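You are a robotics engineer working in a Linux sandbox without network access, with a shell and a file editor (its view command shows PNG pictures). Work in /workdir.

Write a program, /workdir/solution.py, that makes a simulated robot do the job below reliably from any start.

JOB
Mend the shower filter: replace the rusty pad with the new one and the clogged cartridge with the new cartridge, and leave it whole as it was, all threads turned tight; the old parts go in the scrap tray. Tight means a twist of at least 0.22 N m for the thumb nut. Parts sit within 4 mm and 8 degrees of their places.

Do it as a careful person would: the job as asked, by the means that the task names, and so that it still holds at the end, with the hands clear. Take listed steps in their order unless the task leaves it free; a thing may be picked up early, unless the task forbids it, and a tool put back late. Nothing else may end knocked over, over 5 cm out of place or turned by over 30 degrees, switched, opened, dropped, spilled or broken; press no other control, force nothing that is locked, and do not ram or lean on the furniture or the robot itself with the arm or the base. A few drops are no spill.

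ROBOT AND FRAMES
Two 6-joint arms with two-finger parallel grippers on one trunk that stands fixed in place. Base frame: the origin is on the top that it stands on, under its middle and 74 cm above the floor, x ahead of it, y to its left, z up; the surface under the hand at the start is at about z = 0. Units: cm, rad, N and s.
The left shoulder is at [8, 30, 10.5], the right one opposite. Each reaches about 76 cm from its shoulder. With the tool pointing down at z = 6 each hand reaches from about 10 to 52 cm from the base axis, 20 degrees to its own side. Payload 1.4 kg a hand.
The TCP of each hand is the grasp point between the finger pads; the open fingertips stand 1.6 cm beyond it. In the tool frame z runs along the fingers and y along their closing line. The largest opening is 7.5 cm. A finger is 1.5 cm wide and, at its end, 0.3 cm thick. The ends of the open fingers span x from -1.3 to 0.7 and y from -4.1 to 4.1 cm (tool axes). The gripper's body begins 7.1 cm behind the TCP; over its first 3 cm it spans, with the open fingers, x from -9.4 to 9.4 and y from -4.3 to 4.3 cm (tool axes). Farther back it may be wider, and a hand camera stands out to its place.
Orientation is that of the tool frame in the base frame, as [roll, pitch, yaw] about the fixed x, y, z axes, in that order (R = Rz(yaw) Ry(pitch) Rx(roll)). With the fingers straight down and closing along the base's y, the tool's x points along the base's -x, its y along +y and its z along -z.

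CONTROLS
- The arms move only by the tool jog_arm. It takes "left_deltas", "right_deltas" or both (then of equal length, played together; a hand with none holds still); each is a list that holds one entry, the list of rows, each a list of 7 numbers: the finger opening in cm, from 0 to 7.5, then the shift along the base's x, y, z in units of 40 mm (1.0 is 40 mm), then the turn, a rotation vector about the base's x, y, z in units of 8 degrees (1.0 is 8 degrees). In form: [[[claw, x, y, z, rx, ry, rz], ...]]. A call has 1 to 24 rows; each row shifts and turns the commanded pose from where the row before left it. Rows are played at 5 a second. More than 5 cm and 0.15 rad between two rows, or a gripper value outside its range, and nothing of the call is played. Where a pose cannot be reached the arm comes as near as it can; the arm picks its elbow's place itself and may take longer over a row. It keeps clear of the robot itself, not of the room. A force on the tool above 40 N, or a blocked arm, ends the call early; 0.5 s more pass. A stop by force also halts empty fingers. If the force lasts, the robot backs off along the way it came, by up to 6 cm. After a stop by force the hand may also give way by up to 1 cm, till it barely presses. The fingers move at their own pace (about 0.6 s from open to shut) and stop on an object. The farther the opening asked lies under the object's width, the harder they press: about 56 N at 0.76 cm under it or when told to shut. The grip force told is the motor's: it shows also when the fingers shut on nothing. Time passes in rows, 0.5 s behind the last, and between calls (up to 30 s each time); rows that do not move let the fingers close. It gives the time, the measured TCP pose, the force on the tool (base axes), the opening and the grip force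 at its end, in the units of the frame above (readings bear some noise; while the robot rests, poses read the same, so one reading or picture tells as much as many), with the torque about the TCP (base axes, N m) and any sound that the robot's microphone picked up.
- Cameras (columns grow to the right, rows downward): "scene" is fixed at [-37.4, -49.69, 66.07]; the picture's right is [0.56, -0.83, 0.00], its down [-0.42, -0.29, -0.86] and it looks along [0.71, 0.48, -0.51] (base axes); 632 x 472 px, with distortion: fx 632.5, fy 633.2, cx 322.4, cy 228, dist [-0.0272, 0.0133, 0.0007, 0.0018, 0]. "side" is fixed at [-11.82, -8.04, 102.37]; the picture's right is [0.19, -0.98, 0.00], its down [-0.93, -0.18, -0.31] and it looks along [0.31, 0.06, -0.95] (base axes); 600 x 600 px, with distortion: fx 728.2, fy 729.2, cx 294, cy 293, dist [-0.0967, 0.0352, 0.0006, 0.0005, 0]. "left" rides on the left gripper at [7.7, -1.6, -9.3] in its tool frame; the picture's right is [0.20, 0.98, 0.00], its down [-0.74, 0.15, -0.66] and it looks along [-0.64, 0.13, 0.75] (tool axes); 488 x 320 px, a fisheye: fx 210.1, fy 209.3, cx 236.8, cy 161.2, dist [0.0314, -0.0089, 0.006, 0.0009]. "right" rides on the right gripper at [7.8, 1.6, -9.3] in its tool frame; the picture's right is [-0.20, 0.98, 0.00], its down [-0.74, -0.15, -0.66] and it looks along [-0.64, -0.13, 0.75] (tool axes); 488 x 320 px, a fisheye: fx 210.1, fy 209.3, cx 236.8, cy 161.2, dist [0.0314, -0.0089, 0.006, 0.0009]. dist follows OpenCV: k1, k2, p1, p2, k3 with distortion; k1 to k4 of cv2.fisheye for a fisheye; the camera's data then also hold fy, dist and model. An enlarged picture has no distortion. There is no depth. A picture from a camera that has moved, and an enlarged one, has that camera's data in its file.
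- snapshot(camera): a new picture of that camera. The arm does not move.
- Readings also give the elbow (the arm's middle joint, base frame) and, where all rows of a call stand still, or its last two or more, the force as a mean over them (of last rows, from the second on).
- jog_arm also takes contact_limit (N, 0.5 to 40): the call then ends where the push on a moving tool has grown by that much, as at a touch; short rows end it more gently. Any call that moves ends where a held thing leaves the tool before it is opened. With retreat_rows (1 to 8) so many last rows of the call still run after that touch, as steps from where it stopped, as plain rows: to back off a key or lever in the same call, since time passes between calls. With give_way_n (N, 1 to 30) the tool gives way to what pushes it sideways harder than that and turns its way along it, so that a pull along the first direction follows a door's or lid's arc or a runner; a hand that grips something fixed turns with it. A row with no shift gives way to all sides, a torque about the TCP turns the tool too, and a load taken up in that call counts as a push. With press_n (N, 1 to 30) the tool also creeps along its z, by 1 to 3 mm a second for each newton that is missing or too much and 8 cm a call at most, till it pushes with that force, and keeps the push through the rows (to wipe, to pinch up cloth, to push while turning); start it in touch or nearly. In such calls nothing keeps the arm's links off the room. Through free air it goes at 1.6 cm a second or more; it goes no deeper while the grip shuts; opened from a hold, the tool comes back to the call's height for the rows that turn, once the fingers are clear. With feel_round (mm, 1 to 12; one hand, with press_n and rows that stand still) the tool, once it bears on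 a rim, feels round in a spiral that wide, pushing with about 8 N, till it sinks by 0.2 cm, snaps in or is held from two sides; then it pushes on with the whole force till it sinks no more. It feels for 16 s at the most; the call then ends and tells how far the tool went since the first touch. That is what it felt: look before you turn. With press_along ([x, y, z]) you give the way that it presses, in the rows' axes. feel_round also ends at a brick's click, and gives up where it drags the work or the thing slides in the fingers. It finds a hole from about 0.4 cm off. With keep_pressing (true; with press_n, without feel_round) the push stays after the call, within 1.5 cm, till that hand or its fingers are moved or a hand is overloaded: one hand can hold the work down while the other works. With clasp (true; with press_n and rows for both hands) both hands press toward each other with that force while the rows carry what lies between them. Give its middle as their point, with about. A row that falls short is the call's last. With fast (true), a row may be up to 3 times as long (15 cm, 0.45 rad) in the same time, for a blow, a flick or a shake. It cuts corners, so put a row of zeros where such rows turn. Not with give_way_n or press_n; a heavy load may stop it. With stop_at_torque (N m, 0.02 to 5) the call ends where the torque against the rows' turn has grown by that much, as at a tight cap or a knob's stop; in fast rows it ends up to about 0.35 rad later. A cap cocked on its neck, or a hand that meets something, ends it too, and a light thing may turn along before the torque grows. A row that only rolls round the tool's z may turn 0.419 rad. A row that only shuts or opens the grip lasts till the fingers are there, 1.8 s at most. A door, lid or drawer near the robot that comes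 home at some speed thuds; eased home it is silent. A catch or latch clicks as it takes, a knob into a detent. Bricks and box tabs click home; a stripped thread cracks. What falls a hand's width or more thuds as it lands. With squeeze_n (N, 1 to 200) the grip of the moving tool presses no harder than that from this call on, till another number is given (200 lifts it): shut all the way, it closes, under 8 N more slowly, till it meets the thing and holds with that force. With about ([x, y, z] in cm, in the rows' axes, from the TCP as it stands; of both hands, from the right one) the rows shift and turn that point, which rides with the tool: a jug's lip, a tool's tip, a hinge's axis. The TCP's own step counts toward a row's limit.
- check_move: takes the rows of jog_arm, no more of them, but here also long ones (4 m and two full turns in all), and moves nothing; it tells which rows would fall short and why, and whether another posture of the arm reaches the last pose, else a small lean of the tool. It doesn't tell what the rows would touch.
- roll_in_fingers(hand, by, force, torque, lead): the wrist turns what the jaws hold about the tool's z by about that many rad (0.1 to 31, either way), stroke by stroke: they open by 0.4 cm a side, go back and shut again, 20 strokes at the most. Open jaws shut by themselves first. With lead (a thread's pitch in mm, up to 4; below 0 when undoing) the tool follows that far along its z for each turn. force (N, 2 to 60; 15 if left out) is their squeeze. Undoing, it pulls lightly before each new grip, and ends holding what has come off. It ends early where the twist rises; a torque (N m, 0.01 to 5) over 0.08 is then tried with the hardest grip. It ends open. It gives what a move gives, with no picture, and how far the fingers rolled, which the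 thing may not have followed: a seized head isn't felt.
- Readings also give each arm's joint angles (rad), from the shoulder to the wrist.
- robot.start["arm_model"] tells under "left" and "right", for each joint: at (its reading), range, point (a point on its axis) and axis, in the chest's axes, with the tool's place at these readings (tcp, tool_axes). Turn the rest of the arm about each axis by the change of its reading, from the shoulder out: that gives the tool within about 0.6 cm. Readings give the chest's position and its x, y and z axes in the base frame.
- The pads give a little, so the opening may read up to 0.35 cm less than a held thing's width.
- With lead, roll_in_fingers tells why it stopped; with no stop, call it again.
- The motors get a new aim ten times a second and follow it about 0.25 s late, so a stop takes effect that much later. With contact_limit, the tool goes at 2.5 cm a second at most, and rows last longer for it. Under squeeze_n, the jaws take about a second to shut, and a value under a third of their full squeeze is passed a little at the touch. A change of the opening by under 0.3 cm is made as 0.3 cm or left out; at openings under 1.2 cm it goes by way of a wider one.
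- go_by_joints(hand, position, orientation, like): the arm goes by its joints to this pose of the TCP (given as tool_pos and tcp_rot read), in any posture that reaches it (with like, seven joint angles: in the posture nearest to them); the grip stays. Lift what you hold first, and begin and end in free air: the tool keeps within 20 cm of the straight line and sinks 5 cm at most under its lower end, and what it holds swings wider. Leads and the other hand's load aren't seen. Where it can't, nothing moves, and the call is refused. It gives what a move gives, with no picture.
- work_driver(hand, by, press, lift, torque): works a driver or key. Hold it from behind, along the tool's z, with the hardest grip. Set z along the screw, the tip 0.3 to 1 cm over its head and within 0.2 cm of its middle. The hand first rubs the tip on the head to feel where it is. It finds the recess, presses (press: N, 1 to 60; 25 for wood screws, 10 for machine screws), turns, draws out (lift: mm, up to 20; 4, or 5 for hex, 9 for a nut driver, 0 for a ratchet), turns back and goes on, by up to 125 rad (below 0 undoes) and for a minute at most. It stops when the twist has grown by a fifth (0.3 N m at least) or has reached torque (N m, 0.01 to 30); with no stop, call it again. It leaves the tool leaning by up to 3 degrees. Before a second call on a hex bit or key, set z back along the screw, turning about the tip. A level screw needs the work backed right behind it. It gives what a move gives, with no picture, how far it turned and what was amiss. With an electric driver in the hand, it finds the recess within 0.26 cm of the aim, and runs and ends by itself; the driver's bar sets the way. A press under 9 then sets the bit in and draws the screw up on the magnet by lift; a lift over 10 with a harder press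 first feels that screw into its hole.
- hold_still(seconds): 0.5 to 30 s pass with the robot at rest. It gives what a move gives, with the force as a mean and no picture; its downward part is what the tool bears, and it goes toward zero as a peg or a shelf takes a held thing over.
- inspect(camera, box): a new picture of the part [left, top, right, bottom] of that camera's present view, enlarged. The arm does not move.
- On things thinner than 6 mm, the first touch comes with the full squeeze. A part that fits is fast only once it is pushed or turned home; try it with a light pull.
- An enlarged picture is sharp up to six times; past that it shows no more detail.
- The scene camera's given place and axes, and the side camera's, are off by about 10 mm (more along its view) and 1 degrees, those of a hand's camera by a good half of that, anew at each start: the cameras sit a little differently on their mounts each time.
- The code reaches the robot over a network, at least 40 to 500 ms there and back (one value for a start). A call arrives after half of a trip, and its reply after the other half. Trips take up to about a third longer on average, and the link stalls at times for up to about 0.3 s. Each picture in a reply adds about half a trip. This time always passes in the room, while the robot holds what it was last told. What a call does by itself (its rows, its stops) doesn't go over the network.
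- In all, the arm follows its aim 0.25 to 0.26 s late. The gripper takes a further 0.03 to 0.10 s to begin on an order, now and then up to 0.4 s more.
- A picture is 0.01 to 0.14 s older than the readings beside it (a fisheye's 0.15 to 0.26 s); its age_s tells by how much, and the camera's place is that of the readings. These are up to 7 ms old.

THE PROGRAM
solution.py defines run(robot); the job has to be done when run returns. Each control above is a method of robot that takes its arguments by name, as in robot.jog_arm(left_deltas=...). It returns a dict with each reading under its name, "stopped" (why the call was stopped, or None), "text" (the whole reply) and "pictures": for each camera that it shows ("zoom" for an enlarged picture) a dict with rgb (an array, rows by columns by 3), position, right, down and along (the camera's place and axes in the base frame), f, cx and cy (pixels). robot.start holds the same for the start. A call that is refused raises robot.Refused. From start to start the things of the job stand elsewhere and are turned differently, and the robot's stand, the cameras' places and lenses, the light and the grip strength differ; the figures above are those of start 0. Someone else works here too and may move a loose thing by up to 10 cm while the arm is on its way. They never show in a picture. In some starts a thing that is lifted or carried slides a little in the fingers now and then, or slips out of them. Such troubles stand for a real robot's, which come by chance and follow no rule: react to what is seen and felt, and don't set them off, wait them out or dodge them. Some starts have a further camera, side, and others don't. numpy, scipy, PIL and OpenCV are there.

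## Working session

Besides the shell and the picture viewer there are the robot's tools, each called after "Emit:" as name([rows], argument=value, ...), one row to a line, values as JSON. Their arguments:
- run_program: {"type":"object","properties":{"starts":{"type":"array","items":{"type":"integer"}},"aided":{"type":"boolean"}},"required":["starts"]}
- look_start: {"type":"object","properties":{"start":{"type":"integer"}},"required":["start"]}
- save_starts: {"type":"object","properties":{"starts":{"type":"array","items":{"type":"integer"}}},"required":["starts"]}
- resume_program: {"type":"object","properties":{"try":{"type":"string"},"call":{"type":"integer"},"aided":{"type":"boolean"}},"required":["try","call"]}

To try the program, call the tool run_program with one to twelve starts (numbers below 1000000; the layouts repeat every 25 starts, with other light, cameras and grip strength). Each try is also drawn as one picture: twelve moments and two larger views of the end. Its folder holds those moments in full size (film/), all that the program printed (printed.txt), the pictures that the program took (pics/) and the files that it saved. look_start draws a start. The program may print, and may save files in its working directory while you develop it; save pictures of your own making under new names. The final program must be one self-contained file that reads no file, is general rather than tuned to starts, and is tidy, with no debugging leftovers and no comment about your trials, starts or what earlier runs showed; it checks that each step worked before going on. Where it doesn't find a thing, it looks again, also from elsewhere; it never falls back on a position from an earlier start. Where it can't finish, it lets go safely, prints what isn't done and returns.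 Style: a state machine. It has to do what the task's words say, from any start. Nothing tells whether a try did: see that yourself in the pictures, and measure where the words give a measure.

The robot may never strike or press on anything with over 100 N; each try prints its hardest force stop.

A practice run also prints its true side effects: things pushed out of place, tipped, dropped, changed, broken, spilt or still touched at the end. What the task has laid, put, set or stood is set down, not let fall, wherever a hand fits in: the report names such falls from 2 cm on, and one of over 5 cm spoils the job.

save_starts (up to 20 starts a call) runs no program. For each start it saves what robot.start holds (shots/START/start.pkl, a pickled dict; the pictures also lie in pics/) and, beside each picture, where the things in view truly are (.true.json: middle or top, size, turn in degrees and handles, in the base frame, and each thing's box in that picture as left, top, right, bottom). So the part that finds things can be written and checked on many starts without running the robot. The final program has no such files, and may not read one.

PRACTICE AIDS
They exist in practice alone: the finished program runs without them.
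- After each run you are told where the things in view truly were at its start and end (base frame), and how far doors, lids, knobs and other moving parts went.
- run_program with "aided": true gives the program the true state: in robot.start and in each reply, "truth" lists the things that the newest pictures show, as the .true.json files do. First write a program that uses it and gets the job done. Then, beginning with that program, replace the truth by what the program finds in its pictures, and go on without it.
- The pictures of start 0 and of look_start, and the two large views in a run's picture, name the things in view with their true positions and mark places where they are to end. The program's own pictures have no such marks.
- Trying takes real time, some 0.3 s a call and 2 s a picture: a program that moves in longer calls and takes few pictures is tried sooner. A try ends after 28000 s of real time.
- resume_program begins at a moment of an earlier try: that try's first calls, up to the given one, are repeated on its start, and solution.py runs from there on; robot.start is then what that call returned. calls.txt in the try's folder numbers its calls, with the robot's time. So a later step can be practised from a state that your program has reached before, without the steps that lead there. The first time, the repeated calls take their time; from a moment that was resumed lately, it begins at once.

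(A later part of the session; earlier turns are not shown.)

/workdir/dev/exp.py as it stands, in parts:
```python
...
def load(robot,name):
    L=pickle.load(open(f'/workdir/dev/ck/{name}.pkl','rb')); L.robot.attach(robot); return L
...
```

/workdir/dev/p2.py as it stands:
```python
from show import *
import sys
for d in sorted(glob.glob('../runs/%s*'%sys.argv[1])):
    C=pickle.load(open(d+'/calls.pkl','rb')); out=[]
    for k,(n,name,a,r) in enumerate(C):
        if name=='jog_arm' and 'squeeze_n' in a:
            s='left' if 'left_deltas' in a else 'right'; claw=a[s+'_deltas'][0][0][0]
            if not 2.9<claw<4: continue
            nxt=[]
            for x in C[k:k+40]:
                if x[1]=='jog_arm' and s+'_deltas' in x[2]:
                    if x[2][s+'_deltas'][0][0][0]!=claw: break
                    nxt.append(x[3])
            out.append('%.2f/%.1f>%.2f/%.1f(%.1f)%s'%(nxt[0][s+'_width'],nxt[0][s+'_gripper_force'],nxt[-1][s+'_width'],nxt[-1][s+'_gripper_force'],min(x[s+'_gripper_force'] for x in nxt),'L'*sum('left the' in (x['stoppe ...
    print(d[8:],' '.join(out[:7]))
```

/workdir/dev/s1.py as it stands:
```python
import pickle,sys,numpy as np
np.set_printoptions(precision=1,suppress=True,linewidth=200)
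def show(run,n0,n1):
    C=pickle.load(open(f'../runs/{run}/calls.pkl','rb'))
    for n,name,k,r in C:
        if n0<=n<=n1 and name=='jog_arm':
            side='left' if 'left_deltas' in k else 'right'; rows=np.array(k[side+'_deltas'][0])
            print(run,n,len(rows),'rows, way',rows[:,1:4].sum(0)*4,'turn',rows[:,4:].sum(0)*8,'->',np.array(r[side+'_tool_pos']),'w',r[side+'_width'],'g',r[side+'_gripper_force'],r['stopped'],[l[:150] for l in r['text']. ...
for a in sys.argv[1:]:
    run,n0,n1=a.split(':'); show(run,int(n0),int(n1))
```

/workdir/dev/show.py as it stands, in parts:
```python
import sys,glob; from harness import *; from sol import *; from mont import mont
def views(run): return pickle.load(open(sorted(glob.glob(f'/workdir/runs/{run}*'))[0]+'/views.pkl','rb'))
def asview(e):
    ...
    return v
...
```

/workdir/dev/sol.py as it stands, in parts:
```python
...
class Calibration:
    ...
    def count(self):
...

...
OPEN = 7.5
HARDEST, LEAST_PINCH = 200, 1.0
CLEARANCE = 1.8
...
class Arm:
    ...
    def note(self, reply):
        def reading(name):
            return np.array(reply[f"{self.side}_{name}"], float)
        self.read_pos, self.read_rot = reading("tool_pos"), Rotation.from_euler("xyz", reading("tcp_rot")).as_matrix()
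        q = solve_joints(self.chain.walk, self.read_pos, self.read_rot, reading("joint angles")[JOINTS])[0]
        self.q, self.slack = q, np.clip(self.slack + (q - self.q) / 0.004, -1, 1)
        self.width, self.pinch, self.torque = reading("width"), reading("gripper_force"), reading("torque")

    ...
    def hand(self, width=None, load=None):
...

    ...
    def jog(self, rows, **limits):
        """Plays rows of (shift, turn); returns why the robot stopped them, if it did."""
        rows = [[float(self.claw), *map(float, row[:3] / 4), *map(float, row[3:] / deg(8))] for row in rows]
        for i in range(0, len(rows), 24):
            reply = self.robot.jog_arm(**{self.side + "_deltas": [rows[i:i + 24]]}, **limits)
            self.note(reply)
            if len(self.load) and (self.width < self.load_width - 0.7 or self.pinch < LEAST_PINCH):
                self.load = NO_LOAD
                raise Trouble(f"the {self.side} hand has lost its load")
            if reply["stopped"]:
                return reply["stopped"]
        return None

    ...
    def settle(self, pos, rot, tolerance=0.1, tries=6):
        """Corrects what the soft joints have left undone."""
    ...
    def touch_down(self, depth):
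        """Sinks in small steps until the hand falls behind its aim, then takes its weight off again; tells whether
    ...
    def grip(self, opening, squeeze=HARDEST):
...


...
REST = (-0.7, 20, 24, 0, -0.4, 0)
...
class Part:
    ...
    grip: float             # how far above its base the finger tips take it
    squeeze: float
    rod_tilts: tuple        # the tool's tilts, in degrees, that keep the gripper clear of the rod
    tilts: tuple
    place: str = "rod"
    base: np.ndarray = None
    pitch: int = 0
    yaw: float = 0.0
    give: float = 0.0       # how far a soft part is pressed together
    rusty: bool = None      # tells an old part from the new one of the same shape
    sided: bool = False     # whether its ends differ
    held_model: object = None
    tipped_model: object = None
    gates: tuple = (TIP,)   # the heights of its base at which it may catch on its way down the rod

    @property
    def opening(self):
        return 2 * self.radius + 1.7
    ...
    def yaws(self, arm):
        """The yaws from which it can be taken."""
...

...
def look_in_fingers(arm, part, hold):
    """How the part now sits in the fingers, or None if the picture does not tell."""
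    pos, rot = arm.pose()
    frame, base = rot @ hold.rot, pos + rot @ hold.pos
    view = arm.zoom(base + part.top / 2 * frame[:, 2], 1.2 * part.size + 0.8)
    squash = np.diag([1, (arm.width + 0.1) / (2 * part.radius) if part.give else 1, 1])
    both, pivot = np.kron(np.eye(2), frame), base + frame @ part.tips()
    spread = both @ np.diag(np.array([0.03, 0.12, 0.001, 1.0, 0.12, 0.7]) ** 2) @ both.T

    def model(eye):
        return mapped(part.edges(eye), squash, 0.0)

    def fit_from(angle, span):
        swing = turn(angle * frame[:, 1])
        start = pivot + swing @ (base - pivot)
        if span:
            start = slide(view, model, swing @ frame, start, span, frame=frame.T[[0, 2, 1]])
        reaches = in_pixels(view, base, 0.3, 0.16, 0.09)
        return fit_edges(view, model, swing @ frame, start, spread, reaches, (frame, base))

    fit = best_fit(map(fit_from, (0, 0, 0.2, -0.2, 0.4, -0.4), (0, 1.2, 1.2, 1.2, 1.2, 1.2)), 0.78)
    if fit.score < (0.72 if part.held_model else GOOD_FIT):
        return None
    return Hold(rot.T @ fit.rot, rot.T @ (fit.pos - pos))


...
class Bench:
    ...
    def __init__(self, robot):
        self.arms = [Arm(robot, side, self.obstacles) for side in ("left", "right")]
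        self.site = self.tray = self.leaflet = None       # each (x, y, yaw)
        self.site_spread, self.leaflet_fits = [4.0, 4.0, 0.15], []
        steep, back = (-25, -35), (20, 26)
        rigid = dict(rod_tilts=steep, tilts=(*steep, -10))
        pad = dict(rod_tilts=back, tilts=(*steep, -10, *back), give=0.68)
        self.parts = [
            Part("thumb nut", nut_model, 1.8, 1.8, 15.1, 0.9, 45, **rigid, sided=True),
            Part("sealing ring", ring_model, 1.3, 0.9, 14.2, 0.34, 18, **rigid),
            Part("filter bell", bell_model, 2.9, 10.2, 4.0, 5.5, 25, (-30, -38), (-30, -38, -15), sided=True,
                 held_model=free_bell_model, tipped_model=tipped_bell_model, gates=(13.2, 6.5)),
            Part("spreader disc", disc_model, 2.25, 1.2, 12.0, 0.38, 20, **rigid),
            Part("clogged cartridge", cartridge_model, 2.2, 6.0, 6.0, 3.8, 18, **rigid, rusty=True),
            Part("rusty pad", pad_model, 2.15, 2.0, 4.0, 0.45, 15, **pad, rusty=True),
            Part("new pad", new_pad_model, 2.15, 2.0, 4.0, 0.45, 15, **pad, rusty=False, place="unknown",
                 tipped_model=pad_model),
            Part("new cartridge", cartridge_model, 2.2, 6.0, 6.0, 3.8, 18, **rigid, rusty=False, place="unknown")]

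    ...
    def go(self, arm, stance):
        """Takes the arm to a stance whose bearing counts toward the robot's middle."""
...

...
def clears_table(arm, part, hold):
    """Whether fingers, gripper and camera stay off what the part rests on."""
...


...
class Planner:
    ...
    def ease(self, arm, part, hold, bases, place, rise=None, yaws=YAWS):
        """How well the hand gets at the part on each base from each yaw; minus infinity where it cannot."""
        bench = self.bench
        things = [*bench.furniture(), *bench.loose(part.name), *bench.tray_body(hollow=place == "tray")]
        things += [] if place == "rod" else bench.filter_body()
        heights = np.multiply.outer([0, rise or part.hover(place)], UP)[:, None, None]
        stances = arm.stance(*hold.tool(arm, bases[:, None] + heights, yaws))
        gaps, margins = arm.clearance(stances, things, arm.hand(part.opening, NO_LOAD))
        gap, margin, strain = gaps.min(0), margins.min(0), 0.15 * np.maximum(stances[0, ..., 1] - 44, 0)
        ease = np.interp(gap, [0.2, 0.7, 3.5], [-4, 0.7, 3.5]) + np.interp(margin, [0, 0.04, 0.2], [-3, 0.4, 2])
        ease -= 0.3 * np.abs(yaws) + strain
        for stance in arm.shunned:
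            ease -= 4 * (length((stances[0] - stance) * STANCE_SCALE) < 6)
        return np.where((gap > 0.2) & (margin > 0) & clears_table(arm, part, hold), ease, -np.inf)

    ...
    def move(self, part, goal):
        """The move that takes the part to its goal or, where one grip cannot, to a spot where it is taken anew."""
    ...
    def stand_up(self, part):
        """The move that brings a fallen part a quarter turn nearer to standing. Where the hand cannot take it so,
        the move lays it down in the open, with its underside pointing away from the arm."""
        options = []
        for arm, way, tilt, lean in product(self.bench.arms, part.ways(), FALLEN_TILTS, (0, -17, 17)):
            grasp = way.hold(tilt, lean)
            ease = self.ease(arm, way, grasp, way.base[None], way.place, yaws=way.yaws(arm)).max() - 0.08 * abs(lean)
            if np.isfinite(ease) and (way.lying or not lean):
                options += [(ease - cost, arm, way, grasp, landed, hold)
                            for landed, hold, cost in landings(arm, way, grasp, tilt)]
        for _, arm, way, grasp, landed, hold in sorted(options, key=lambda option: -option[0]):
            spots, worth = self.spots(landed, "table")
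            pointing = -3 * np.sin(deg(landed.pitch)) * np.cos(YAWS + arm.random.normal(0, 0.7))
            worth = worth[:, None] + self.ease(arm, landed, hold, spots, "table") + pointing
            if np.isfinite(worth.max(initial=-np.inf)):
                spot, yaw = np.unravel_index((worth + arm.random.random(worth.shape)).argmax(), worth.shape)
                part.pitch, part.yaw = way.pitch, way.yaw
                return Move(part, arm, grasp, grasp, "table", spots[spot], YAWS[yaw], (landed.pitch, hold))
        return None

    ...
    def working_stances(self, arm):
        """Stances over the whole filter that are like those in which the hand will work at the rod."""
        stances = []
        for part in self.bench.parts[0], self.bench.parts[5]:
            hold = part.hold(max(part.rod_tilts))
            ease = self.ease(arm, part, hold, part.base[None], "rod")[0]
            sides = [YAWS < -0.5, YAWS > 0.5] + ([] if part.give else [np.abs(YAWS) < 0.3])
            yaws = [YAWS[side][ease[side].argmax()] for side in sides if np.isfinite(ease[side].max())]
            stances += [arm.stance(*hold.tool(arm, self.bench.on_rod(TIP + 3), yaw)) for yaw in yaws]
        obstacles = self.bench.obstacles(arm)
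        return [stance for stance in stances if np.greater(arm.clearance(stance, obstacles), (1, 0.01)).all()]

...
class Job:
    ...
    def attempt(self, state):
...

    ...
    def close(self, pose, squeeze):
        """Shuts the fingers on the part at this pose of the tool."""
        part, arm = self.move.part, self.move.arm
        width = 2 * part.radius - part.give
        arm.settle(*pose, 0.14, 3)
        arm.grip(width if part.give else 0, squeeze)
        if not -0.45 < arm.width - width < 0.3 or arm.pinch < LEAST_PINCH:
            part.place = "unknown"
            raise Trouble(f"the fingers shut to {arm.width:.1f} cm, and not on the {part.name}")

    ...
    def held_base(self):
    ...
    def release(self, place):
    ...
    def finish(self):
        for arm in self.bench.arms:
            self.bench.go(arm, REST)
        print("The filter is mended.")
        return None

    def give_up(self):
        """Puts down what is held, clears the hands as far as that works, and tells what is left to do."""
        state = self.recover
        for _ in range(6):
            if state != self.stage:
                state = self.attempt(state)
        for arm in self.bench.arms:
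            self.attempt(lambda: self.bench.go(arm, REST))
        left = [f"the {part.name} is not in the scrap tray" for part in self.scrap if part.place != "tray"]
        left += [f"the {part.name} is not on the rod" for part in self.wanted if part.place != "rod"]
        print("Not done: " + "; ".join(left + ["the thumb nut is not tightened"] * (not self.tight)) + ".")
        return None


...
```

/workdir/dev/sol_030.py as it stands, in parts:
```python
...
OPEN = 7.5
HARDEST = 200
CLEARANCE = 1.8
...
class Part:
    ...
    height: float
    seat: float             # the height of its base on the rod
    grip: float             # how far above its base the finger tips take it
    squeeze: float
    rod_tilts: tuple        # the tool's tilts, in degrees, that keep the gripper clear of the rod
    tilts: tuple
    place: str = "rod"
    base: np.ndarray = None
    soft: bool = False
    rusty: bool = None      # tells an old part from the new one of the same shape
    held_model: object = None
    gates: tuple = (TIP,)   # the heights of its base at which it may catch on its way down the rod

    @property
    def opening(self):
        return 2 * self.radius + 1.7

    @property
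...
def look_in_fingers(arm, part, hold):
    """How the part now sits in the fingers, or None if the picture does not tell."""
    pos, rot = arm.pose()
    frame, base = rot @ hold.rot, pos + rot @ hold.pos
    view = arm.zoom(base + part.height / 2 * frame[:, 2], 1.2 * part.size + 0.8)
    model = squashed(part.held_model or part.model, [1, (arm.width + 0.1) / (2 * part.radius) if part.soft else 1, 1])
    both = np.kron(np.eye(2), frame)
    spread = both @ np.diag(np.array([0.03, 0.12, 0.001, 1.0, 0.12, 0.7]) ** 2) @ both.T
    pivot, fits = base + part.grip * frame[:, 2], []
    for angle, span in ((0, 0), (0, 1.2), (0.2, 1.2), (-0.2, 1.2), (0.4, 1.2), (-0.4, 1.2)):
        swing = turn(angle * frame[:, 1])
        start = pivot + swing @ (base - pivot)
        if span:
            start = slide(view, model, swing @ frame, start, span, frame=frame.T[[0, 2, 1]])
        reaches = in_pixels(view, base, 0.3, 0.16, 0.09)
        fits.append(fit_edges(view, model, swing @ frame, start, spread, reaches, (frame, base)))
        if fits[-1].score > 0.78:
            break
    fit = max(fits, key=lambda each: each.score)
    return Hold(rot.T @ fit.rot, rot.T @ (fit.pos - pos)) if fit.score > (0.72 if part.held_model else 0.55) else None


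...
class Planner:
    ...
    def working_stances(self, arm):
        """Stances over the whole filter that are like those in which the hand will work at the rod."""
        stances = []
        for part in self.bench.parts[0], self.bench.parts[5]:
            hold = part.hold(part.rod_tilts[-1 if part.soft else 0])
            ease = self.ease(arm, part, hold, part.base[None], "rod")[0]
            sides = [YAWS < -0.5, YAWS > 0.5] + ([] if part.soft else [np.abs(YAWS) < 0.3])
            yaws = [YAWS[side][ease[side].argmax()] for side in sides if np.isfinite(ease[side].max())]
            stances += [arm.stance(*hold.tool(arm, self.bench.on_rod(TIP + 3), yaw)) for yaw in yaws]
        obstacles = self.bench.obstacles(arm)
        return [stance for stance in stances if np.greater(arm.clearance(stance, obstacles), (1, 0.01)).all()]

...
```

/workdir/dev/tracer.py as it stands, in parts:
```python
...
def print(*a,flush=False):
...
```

```bash
cd /workdir/dev && cat > p3.py <<'E'
from show import *
import sys
for d in sorted(glob.glob('../runs/030*')):
    C=pickle.load(open(d+'/calls.pkl','rb')); out=[]
    for k,(n,name,a,r) in enumerate(C):
        if name=='jog_arm' and a.get('squeeze_n')==5:
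            s='left' if 'left_deltas' in a else 'right'; nxt=[]
            for x in C[k:k+60]:
                if x[1]=='jog_arm' and s+'_deltas' in x[2]:
                    if x[2][s+'_deltas'][0][0][0]!=0: break
                    nxt.append(x[3])
            w=[x[s+'_width'] for x in nxt]
            if min(w)<3.46 or d.endswith('t18'): print(d[8:],n,'dt %.1f'%(nxt[0]['t']-C[k-1][3]['t']),' '.join('%.2f/%.1f'%(x[s+'_width'],x[s+'_gripper_force']) for x in nxt[:4]+nxt[-2:]),len(nxt))
E
python3 p3.py; grep -h "^!!" ../runs/030_start{1,11,15,5,17}/log.txt | cut -c1-120 | head -20
```

```text
030_start1 292 dt 2.4 3.63/10.1 3.45/6.7 3.45/6.6 3.45/6.6 3.45/6.7 3.45/6.0 15
030_start1 348 dt 1.9 3.75/10.0 3.63/2.9 3.27/6.4 3.27/6.7 3.27/6.4 3.27/5.8 20
030_start1 385 dt 2.9 3.57/4.8 3.54/2.7 3.54/3.0 3.54/3.2 3.45/4.8 3.45/3.3 18
030_start11 362 dt 2.2 3.60/6.3 3.16/6.6 3.16/6.3 3.16/6.3 3.16/6.9 3.16/6.0 25
030_start11 404 dt 2.2 3.59/7.9 3.49/2.9 3.49/3.2 3.49/3.2 3.35/4.2 3.37/4.5 20
030_start15 357 dt 2.2 3.67/7.8 3.59/3.2 3.59/2.5 3.59/3.5 3.26/5.6 3.26/5.8 20
030_start15 394 dt 2.5 3.59/4.2 3.55/3.1 3.55/3.3 3.55/3.3 3.30/5.3 3.30/5.2 19
030_start15 429 dt 3.0 3.57/2.7 3.20/6.8 3.20/6.5 3.20/7.2 3.20/6.9 3.20/6.5 20
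030_start17 399 dt 2.4 3.70/2.9 3.70/3.8 3.70/3.4 3.70/3.5 3.40/6.5 3.40/5.9 24
030_start18 324 dt 2.4 3.74/4.8 3.74/3.8 3.74/3.8 3.74/3.9 3.74/4.2 3.74/4.0 15
030_start18 353 dt 2.4 3.67/5.7 3.64/4.5 3.64/4.3 3.64/4.5 3.64/4.9 3.64/4.5 12
030_start18 380 dt 2.2 3.74/6.4 3.60/3.7 3.60/3.5 3.60/3.7 3.57/2.4 3.57/3.2 20
030_start2 389 dt 2.6 3.61/4.2 3.57/3.4 3.57/2.5 3.57/2.9 3.27/5.6 3.27/5.6 18
030_start4 378 dt 2.4 3.60/5.0 3.56/3.2 3.56/3.2 3.56/3.6 3.31/5.6 3.31/6.2 23
030_start5 389 dt 2.0 3.78/4.4 3.39/7.2 3.39/7.0 3.39/6.2 3.39/6.9 3.39/6.7 22
030_start8 359 dt 2.2 3.60/8.4 3.51/4.3 3.51/3.5 2.06/0.0 3.51/3.5 2.06/0.0 4
!! 359 seat: something holds the right hand back
!! 669 The filter is mended.
!! 377 seat: something holds the right hand back
!! 693 The filter is mended.
!! 192 set_down: the right hand has lost its load
!! 206 set_down: the right hand has lost its load
!! 368 seat: something holds the right hand back
!! 404 seat: something holds the right hand back
!! 440 seat: something holds the right hand back
!! 624 thread: the thumb nut does not show in the fingers
!! 401 seat: something holds the right hand back
!! 738 The filter is mended.
!! 411 seat: something holds the right hand back
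!! 753 The filter is mended.
```

```bash
cd /workdir/dev && python3 s1.py 035_start40:405:427 035_start45:389:393 035_start45:431:435| cut -c1-190; grep -c "lost its load" ../runs/035*/log.txt; cat ../runs/035_start40/printed.txt | tail -3 | cut -c1-200; ls ../runs/035_start40 | grep -v ck_
```

```text
035_start40 405 3 rows, way [-0.2  0.1 -1.7] turn [-0.1  0.5  0.1] -> [ 26.  -29.4   3.2] w 5.98 g 0.0 None []
035_start40 407 1 rows, way [ 0.6 -0.3 -0. ] turn [-0.2 -0.6  0. ] -> [ 26.2 -29.5   2.9] w 5.98 g 0.0 None []
035_start40 408 1 rows, way [0. 0. 0.] turn [0. 0. 0.] -> [ 26.3 -29.6   3. ] w 3.72 g 4.1 None []
035_start40 409 6 rows, way [-0.   0.   3.5] turn [-0.1 -0.3  0. ] -> [ 26.4 -29.5   5.9] w 3.7 g 3.2 None []
035_start40 410 24 rows, way [ 9.3  7.3 10.7] turn [ -2.6 -11.  156.9] -> [ 35.8 -22.5  16.3] w 3.7 g 3.1 None []
035_start40 411 12 rows, way [-5.2 10.4  2.5] turn [-6.9  8.2 63.5] -> [ 30.8 -12.   19.4] w 3.7 g 3.5 None []
035_start40 413 3 rows, way [-1.6 -4.6  0.3] turn [-0.  -3.2 -0.6] -> [ 29.3 -16.3  19.8] w 3.7 g 3.0 None []
035_start40 414 3 rows, way [-0.3 -0.1 -0.6] turn [ 0.  -0.4  0.1] -> [ 29.  -16.4  19.2] w 3.7 g 3.5 None []
035_start40 415 3 rows, way [ 0.   0.  -0.2] turn [-0.1 -0.2  0.2] -> [ 28.8 -16.4  19. ] w 3.7 g 2.9 None []
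035_start40 416 3 rows, way [ 0.2 -0.  -0.4] turn [0.3 0.7 0.1] -> [ 28.9 -16.5  18.7] w 3.7 g 2.9 None []
035_start40 417 3 rows, way [ 0.1  0.1 -0. ] turn [-0.  0.  0.] -> [ 28.9 -16.5  18.7] w 3.7 g 3.5 None []
035_start40 418 3 rows, way [ 0.1  0.1 -0. ] turn [-0.  0.  0.] -> [ 29.  -16.5  18.7] w 3.7 g 3.5 None []
035_start40 419 8 rows, way [-0.1 -0.2 -1.3] turn [ 0.1 -0.1 -0. ] -> [ 29.1 -16.5  17.4] w 3.7 g 2.3 None []
035_start40 421 3 rows, way [-0.1 -0.  -2. ] turn [-0.9 -3.   0. ] -> [ 29.  -16.3  15.3] w 3.7 g 2.6 None []
035_start40 422 3 rows, way [-0.  -0.1 -2.3] turn [-0.7  0.2 -0.2] -> [ 29.  -16.4  13.1] w 3.7 g 2.7 None []
035_start40 423 3 rows, way [-0.1 -0.2 -2.2] turn [-0.6  1.2  0.2] -> [ 29.1 -16.5  11.2] w 3.67 g 2.9 None []
035_start40 424 3 rows, way [-0.2 -0.1 -2.1] turn [ 0.2  0.1 -0.6] -> [ 29.1 -16.4  10.8] w 3.65 g 3.1 stopped in row 2 (right hand): the held thing left the tool; the commanded pose is now 
035_start40 425 8 rows, way [0.1 0.2 9.4] turn [ 0.3 -0.2  0. ] -> [ 29.  -16.3  18.8] w 3.6 g 0.0 stopped in row 6 (right hand): the held thing left the tool; the commanded pose is now the 
035_start40 426 1 rows, way [0. 0. 0.] turn [0. 0. 0.] -> [ 29.  -16.3  18.8] w 6.0 g 0.0 None []
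035_start40 427 2 rows, way [0.  0.  1.2] turn [ 0. -0. -0.] -> [ 29.  -16.4  19.8] w 6.0 g 0.1 None []
035_start45 389 1 rows, way [ 0.1 -0.   0. ] turn [-0.  -0.2 -0.1] -> [21.5  7.3  2.4] w 6.08 g 0.0 None []
035_start45 390 1 rows, way [ 0.   0.  -0.3] turn [ 0.1 -0.1 -0.1] -> [21.6  7.4  2.1] w 6.08 g 0.1 None []
035_start45 391 1 rows, way [0. 0. 0.] turn [0. 0. 0.] -> [21.6  7.4  1.9] w 3.71 g 12.9 None []
035_start45 392 6 rows, way [ 0.1 -0.2  3.8] turn [-0.6 -0.5  0. ] -> [21.6  7.4  1.9] w 3.61 g 0.1 stopped in row 1 (left hand): the held thing left the tool; the commanded pose is now the 
035_start45 393 1 rows, way [0. 0. 0.] turn [0. 0. 0.] -> [21.6  7.4  1.9] w 5.96 g 0.1 None []
035_start45 432 1 rows, way [ 0.1 -0.   0.2] turn [ 0.  -0.6  0. ] -> [ 27.7 -19.1   2.4] w 6.0 g 0.0 None []
035_start45 433 1 rows, way [0. 0. 0.] turn [0. 0. 0.] -> [ 27.7 -19.1   2.4] w 3.77 g 6.1 None []
035_start45 434 6 rows, way [0.1 0.1 3.6] turn [ 0.3 -0.3  0. ] -> [ 27.6 -19.2   2.7] w 3.49 g 3.8 stopped in row 2 (right hand): the held thing left the tool; the commanded pose is now the
035_start45 435 3 rows, way [-0. -0.  4.] turn [-0.1  0.1 -0. ] -> [ 27.5 -19.3   6.2] w 3.5 g 3.5 None []
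../runs/035_start31/log.txt:0
../runs/035_start34/log.txt:0
../runs/035_start40/log.txt:1
../runs/035_start41/log.txt:0
../runs/035_start42/log.txt:0
../runs/035_start43/log.txt:0
../runs/035_start44/log.txt:1
../runs/035_start45/log.txt:1
../runs/035_start46/log.txt:0
../runs/035_start47/log.txt:0
../runs/035_start48/log.txt:0
../runs/035_start49/log.txt:0
!! 537 lay_aside: there is no room for the sealing ring on the table
!! 538 lay_aside: there is no room for the sealing ring on the table
end: calls 538 t 847.7 real 1146 cpu 33 setbacks 9
calls.pkl
calls.txt
film
film.png
log.txt
pics
printed.txt
solution.py
views.pkl
```

```bash
cd /workdir/runs && for s in 41:477 34:543; do echo "== $s"; grep -B3 -A9 -m1 "^!! ${s#*:}" 035_start${s%:*}/log.txt | cut -c1-190 ; done; grep -h "tighten" 035*/log.txt; grep -n "load_width" ../dev/sol_030.py
```

```text
== 41:477
   look l spreader disc  v93 0.82/71 at [23.87  0.13 12.02] moved [-0.05  0.07  0.02]  | true [23.5  0.1 12.6] tilt 0 err [0.37 0.03 0.02]
[473 t879 real1071 cpu27] take filter bell right table>rod [23.93  0.06  4.  ] tilt -30 
   look r filter bell  v94 0.07/84 NONE  | true [ 33.2 -27.2   5.1] tilt 0 err [-2.11 -1.49 -0.12]
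!! 477 take: the filter bell is not where it was
[477 t888 real1079 cpu27] recover
[479 t891 real1081 cpu27] find
   snap r (10,26,15,-59,-4) v95
   look r filter bell  v96 0.84/86 at [ 33.76 -26.91  -0.18] moved [ 0.24  0.09 -0.18]  | true [ 33.2 -27.2   5.1] tilt 0 err [ 0.56  0.29 -0.18]
   look r filter bell p180 v97 0.49/84 NONE  | true [ 33.2 -27.2   5.1] tilt 0 err [ 0.57  0.29 -0.3 ]
[482 t894 real1085 cpu27] take filter bell right table>rod [23.93  0.06  4.  ] tilt -30 
   look r filter bell  v98 0.91/86 at [ 33.79 -26.91  -0.4 ] moved [ 0.02  0.   -0.22]  | true [ 33.2 -27.2   5.1] tilt 0 err [ 0.59  0.29 -0.4 ]
   look r filter bell  v99 0.87/86 at [ 33.65 -26.86  -0.43] moved [-0.14  0.05 -0.03]  | true [ 33.2 -27.2   5.1] tilt 0 err [ 0.45  0.34 -0.43]
[492 t909 real1098 cpu27] lift
== 34:543
   look r sealing ring  v92 0.85/72 at [22.48  5.11 14.16] moved [-0.08  0.04 -0.04]  | true [23.5  5.  14.7] tilt 0 err [-1.02  0.11 -0.09]
[539 t922 real1145 cpu28] take thumb nut left table>rod [22.56  5.07 15.1 ] tilt -25 
   look l thumb nut  v93 0.01/70 NONE  | true [19.6 28.3  0.9] tilt 0 err [ 5.46 -6.83  0.03]
!! 543 take: the thumb nut is not where it was
[543 t931 real1153 cpu28] recover
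[544 t932 real1154 cpu28] find
   snap l (-46,19,14,64,-7) v94
   look l thumb nut  v95 0.93/71 at [18.25 28.18  0.2 ] moved [0.2  0.04 0.2 ]  | true [19.6 28.3  0.9] tilt 0 err [-1.35 -0.12  0.2 ]
   look l thumb nut p180 v96 0.70/71 at [18.25 28.2   0.66] moved [0.21 0.06 0.66]  | true [19.6 28.3  0.9] tilt 0 err [-1.35 -0.1   0.66]
[547 t934 real1158 cpu28] take thumb nut left table>rod [22.56  5.07 15.1 ] tilt -25 
   look l thumb nut  v97 0.92/71 at [18.23 28.18  0.32] moved [-0.02 -0.01  0.13]  | true [19.6 28.3  0.9] tilt 0 err [-1.37 -0.12  0.32]
   look l thumb nut  v98 0.93/71 at [18.39 28.11  0.37] moved [ 0.16 -0.06  0.04]  | true [19.6 28.3  0.9] tilt 0 err [-1.21 -0.19  0.37]
[557 t947 real1170 cpu28] lift
   tighten 0.47 idle 0.02 w 3.48 nut z 15.13
   tighten 0.54 idle 0.03 w 3.38 nut z 15.12
   tighten 0.01 idle 0.04 w 3.37 nut z 15.52
   tighten 0.50 idle 0.03 w 3.38 nut z 15.12
   tighten 0.49 idle 0.03 w 3.38 nut z 15.12
   tighten 0.47 idle 0.04 w 3.36 nut z 15.13
   tighten 0.49 idle 0.04 w 3.38 nut z 15.13
752:        self.claw, self.load, self.load_width = OPEN, NO_LOAD, 0.0
912:            if len(self.load) and self.width < self.load_width - 0.7:
1673:        arm.load, arm.load_width = self.move.part.balls(hold), arm.width
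```

```bash
cd /workdir/dev && cat > rep.py <<'E'
def rep(p,a,b):
    p='/workdir/dev/src/'+p; s=open(p).read(); assert s.count(a)==1,(p,s.count(a),a); open(p,'w').write(s.replace(a,b))
E
python3 - <<'E'
from rep import rep
rep('60_arm.py','HARDEST, LEAST_PINCH = 200, 1.0','HARDEST = 200')
rep('60_arm.py','self.width, self.pinch, self.torque = reading("width"), reading("gripper_force"), reading("torque")','self.width, self.torque = reading("width"), reading("torque")')
rep('60_arm.py','if len(self.load) and (self.width < self.load_width - 0.7 or self.pinch < LEAST_PINCH):','if len(self.load) and self.width < self.load_width - 0.8:')
rep('65_bench.py','    give: float = 0.0       # how far a soft part is pressed together\n','    soft: bool = False\n')
rep('65_bench.py','if part.give else 1, 1])','if part.soft else 1, 1])')
rep('65_bench.py','give=0.68)','soft=True)')
rep('65_bench.py','pad_model, 2.15, 2.0, 4.0, 0.45, 15, **pad, rusty=True','pad_model, 2.15, 2.0, 4.0, 0.45, 5, **pad, rusty=True')
rep('65_bench.py','pad_model, 2.15, 2.0, 4.0, 0.45, 15, **pad, rusty=False','pad_model, 2.15, 2.0, 4.0, 0.45, 3, **pad, rusty=False')
rep('70_plan.py','[] if part.give else','[] if part.soft else')
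rep('70_plan.py','(gap > 0.2) & (margin > 0) & clears_table(arm, part, hold), ease','(gap > 0.2) & (margin > 0), ease')
rep('70_plan.py','''            ease = self.ease(arm, way, grasp, way.base[None], way.place, yaws=way.yaws(arm)).max() - 0.08 * abs(lean)
            if np.isfinite(ease) and (way.lying or not lean):
''','''            ease = self.ease(arm, way, grasp, way.base[None], way.place, yaws=way.yaws(arm)).max() - 0.08 * abs(lean)
            if np.isfinite(ease) and (way.lying or not lean) and clears_table(arm, way, grasp):
''')
rep('80_job.py','''        width = 2 * part.radius - part.give
        arm.settle(*pose, 0.14, 3)
        arm.grip(width if part.give else 0, squeeze)
        if not -0.45 < arm.width - width < 0.3 or arm.pinch < LEAST_PINCH:
''','''        arm.settle(*pose, 0.14, 3)
        arm.grip(0, squeeze)
        if not -(1.3 if part.soft else 0.45) < arm.width - 2 * part.radius < 0.3:
''')
rep('80_job.py','''        for arm in self.bench.arms:
            self.attempt(lambda: self.bench.go(arm, REST))
''','''        for arm in self.bench.arms:
            if len(arm.load):
                self.attempt(self.let_go)
            self.attempt(lambda: self.bench.go(arm, REST))
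''')
rep('80_job.py','''    def give_up(self):''','''    def let_go(self):
        """Sinks the held part onto whatever is under it, and opens the hand."""
        self.move.arm.touch_down(self.held_base()[2] + 1.5)
        self.release("unknown")

    def give_up(self):''')
E
python3 build.py; grep -n "give\b\|pinch" sol.py; sed -i 's/if not 2.9<claw<4: continue/if a["squeeze_n"]>6: continue/' p2.py; cat f2.py | head -40
```

```text
from f1 import *
def tl(h): return round(np.degrees(np.arctan2(-h.rot[2,0],-h.rot[2,2])))
def sim(i,name,pitch,seed):
    rng=np.random.default_rng(seed*1000+i); b=setup(i,rng); P=Planner(b); nut,ring,bell,disc,oc,op,npad,nc=b.parts
    part=[p for p in b.parts if p.name==name][0]; P.keep_room_for(bell)
    for p in (nut,ring,bell,disc):
        if p is part: break
        m=P.move(p,'table'); p.base,p.place=m.target,'table'
    part.place='unknown'; part.pitch=pitch
    while True:
        base=b.on_rod(0)+np.r_[rng.uniform(-15,15),rng.uniform(-28,28),0]; yaw=rng.uniform(-np.pi,np.pi); part.yaw=yaw
        ends=base+np.outer(np.linspace(-1,1,5),[np.cos(yaw),np.sin(yaw),0])*max(0,part.height/2-.5)*part.lying+UP
        if min(t.distance(ends).min() for t in [*b.furniture(),*b.filter_body(),*b.tray_body(),*b.loose()])>part.radius: break
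    part.base,part.place=base,'table'; out=[]; t=time.time()
    for k in range(6):
        m=P.stand_up(part)
        if m is None: out.append('FAIL'); break
        y0=P.best_yaw(m.arm,part,m.hold,part.base,'table',part.yaws(m.arm)); p0=part.pitch
        part.pitch=m.landing[0]; y=m.yaw
        out.append('%s p%d>%d t%d>%d y%.0f>%.0f'%(m.arm.side[0],p0,part.pitch,tl(m.grasp),tl(m.landing[1]),np.degrees(y0),np.degrees(y)))
        part.base,part.yaw=m.target,m.arm.bearing(m.target)+y
        if not part.pitch: break
    else: out.append('LOOP')
    return out,base,time.time()-t
if __name__=='__main__':
    for name,pitch in eval(sys.argv[2]):
        R_=[sim(i,name,pitch,s) for i in eval(sys.argv[1]) for s in (0,1)]
        print(name,'moves',np.bincount([len(o) for o,_,_ in R_ if o[-1] not in('FAIL','LOOP')]),'fail',sum(o[-1] in('FAIL','LOOP') for o,_,_ in R_),'time %.1f'%np.mean([t for *_,t in R_]))
        for o,b,t in R_[:3]+[r for r in R_ if r[0][-1] in('FAIL','LOOP')][:3]: print('   ',b[:2],o,flush=True)
```

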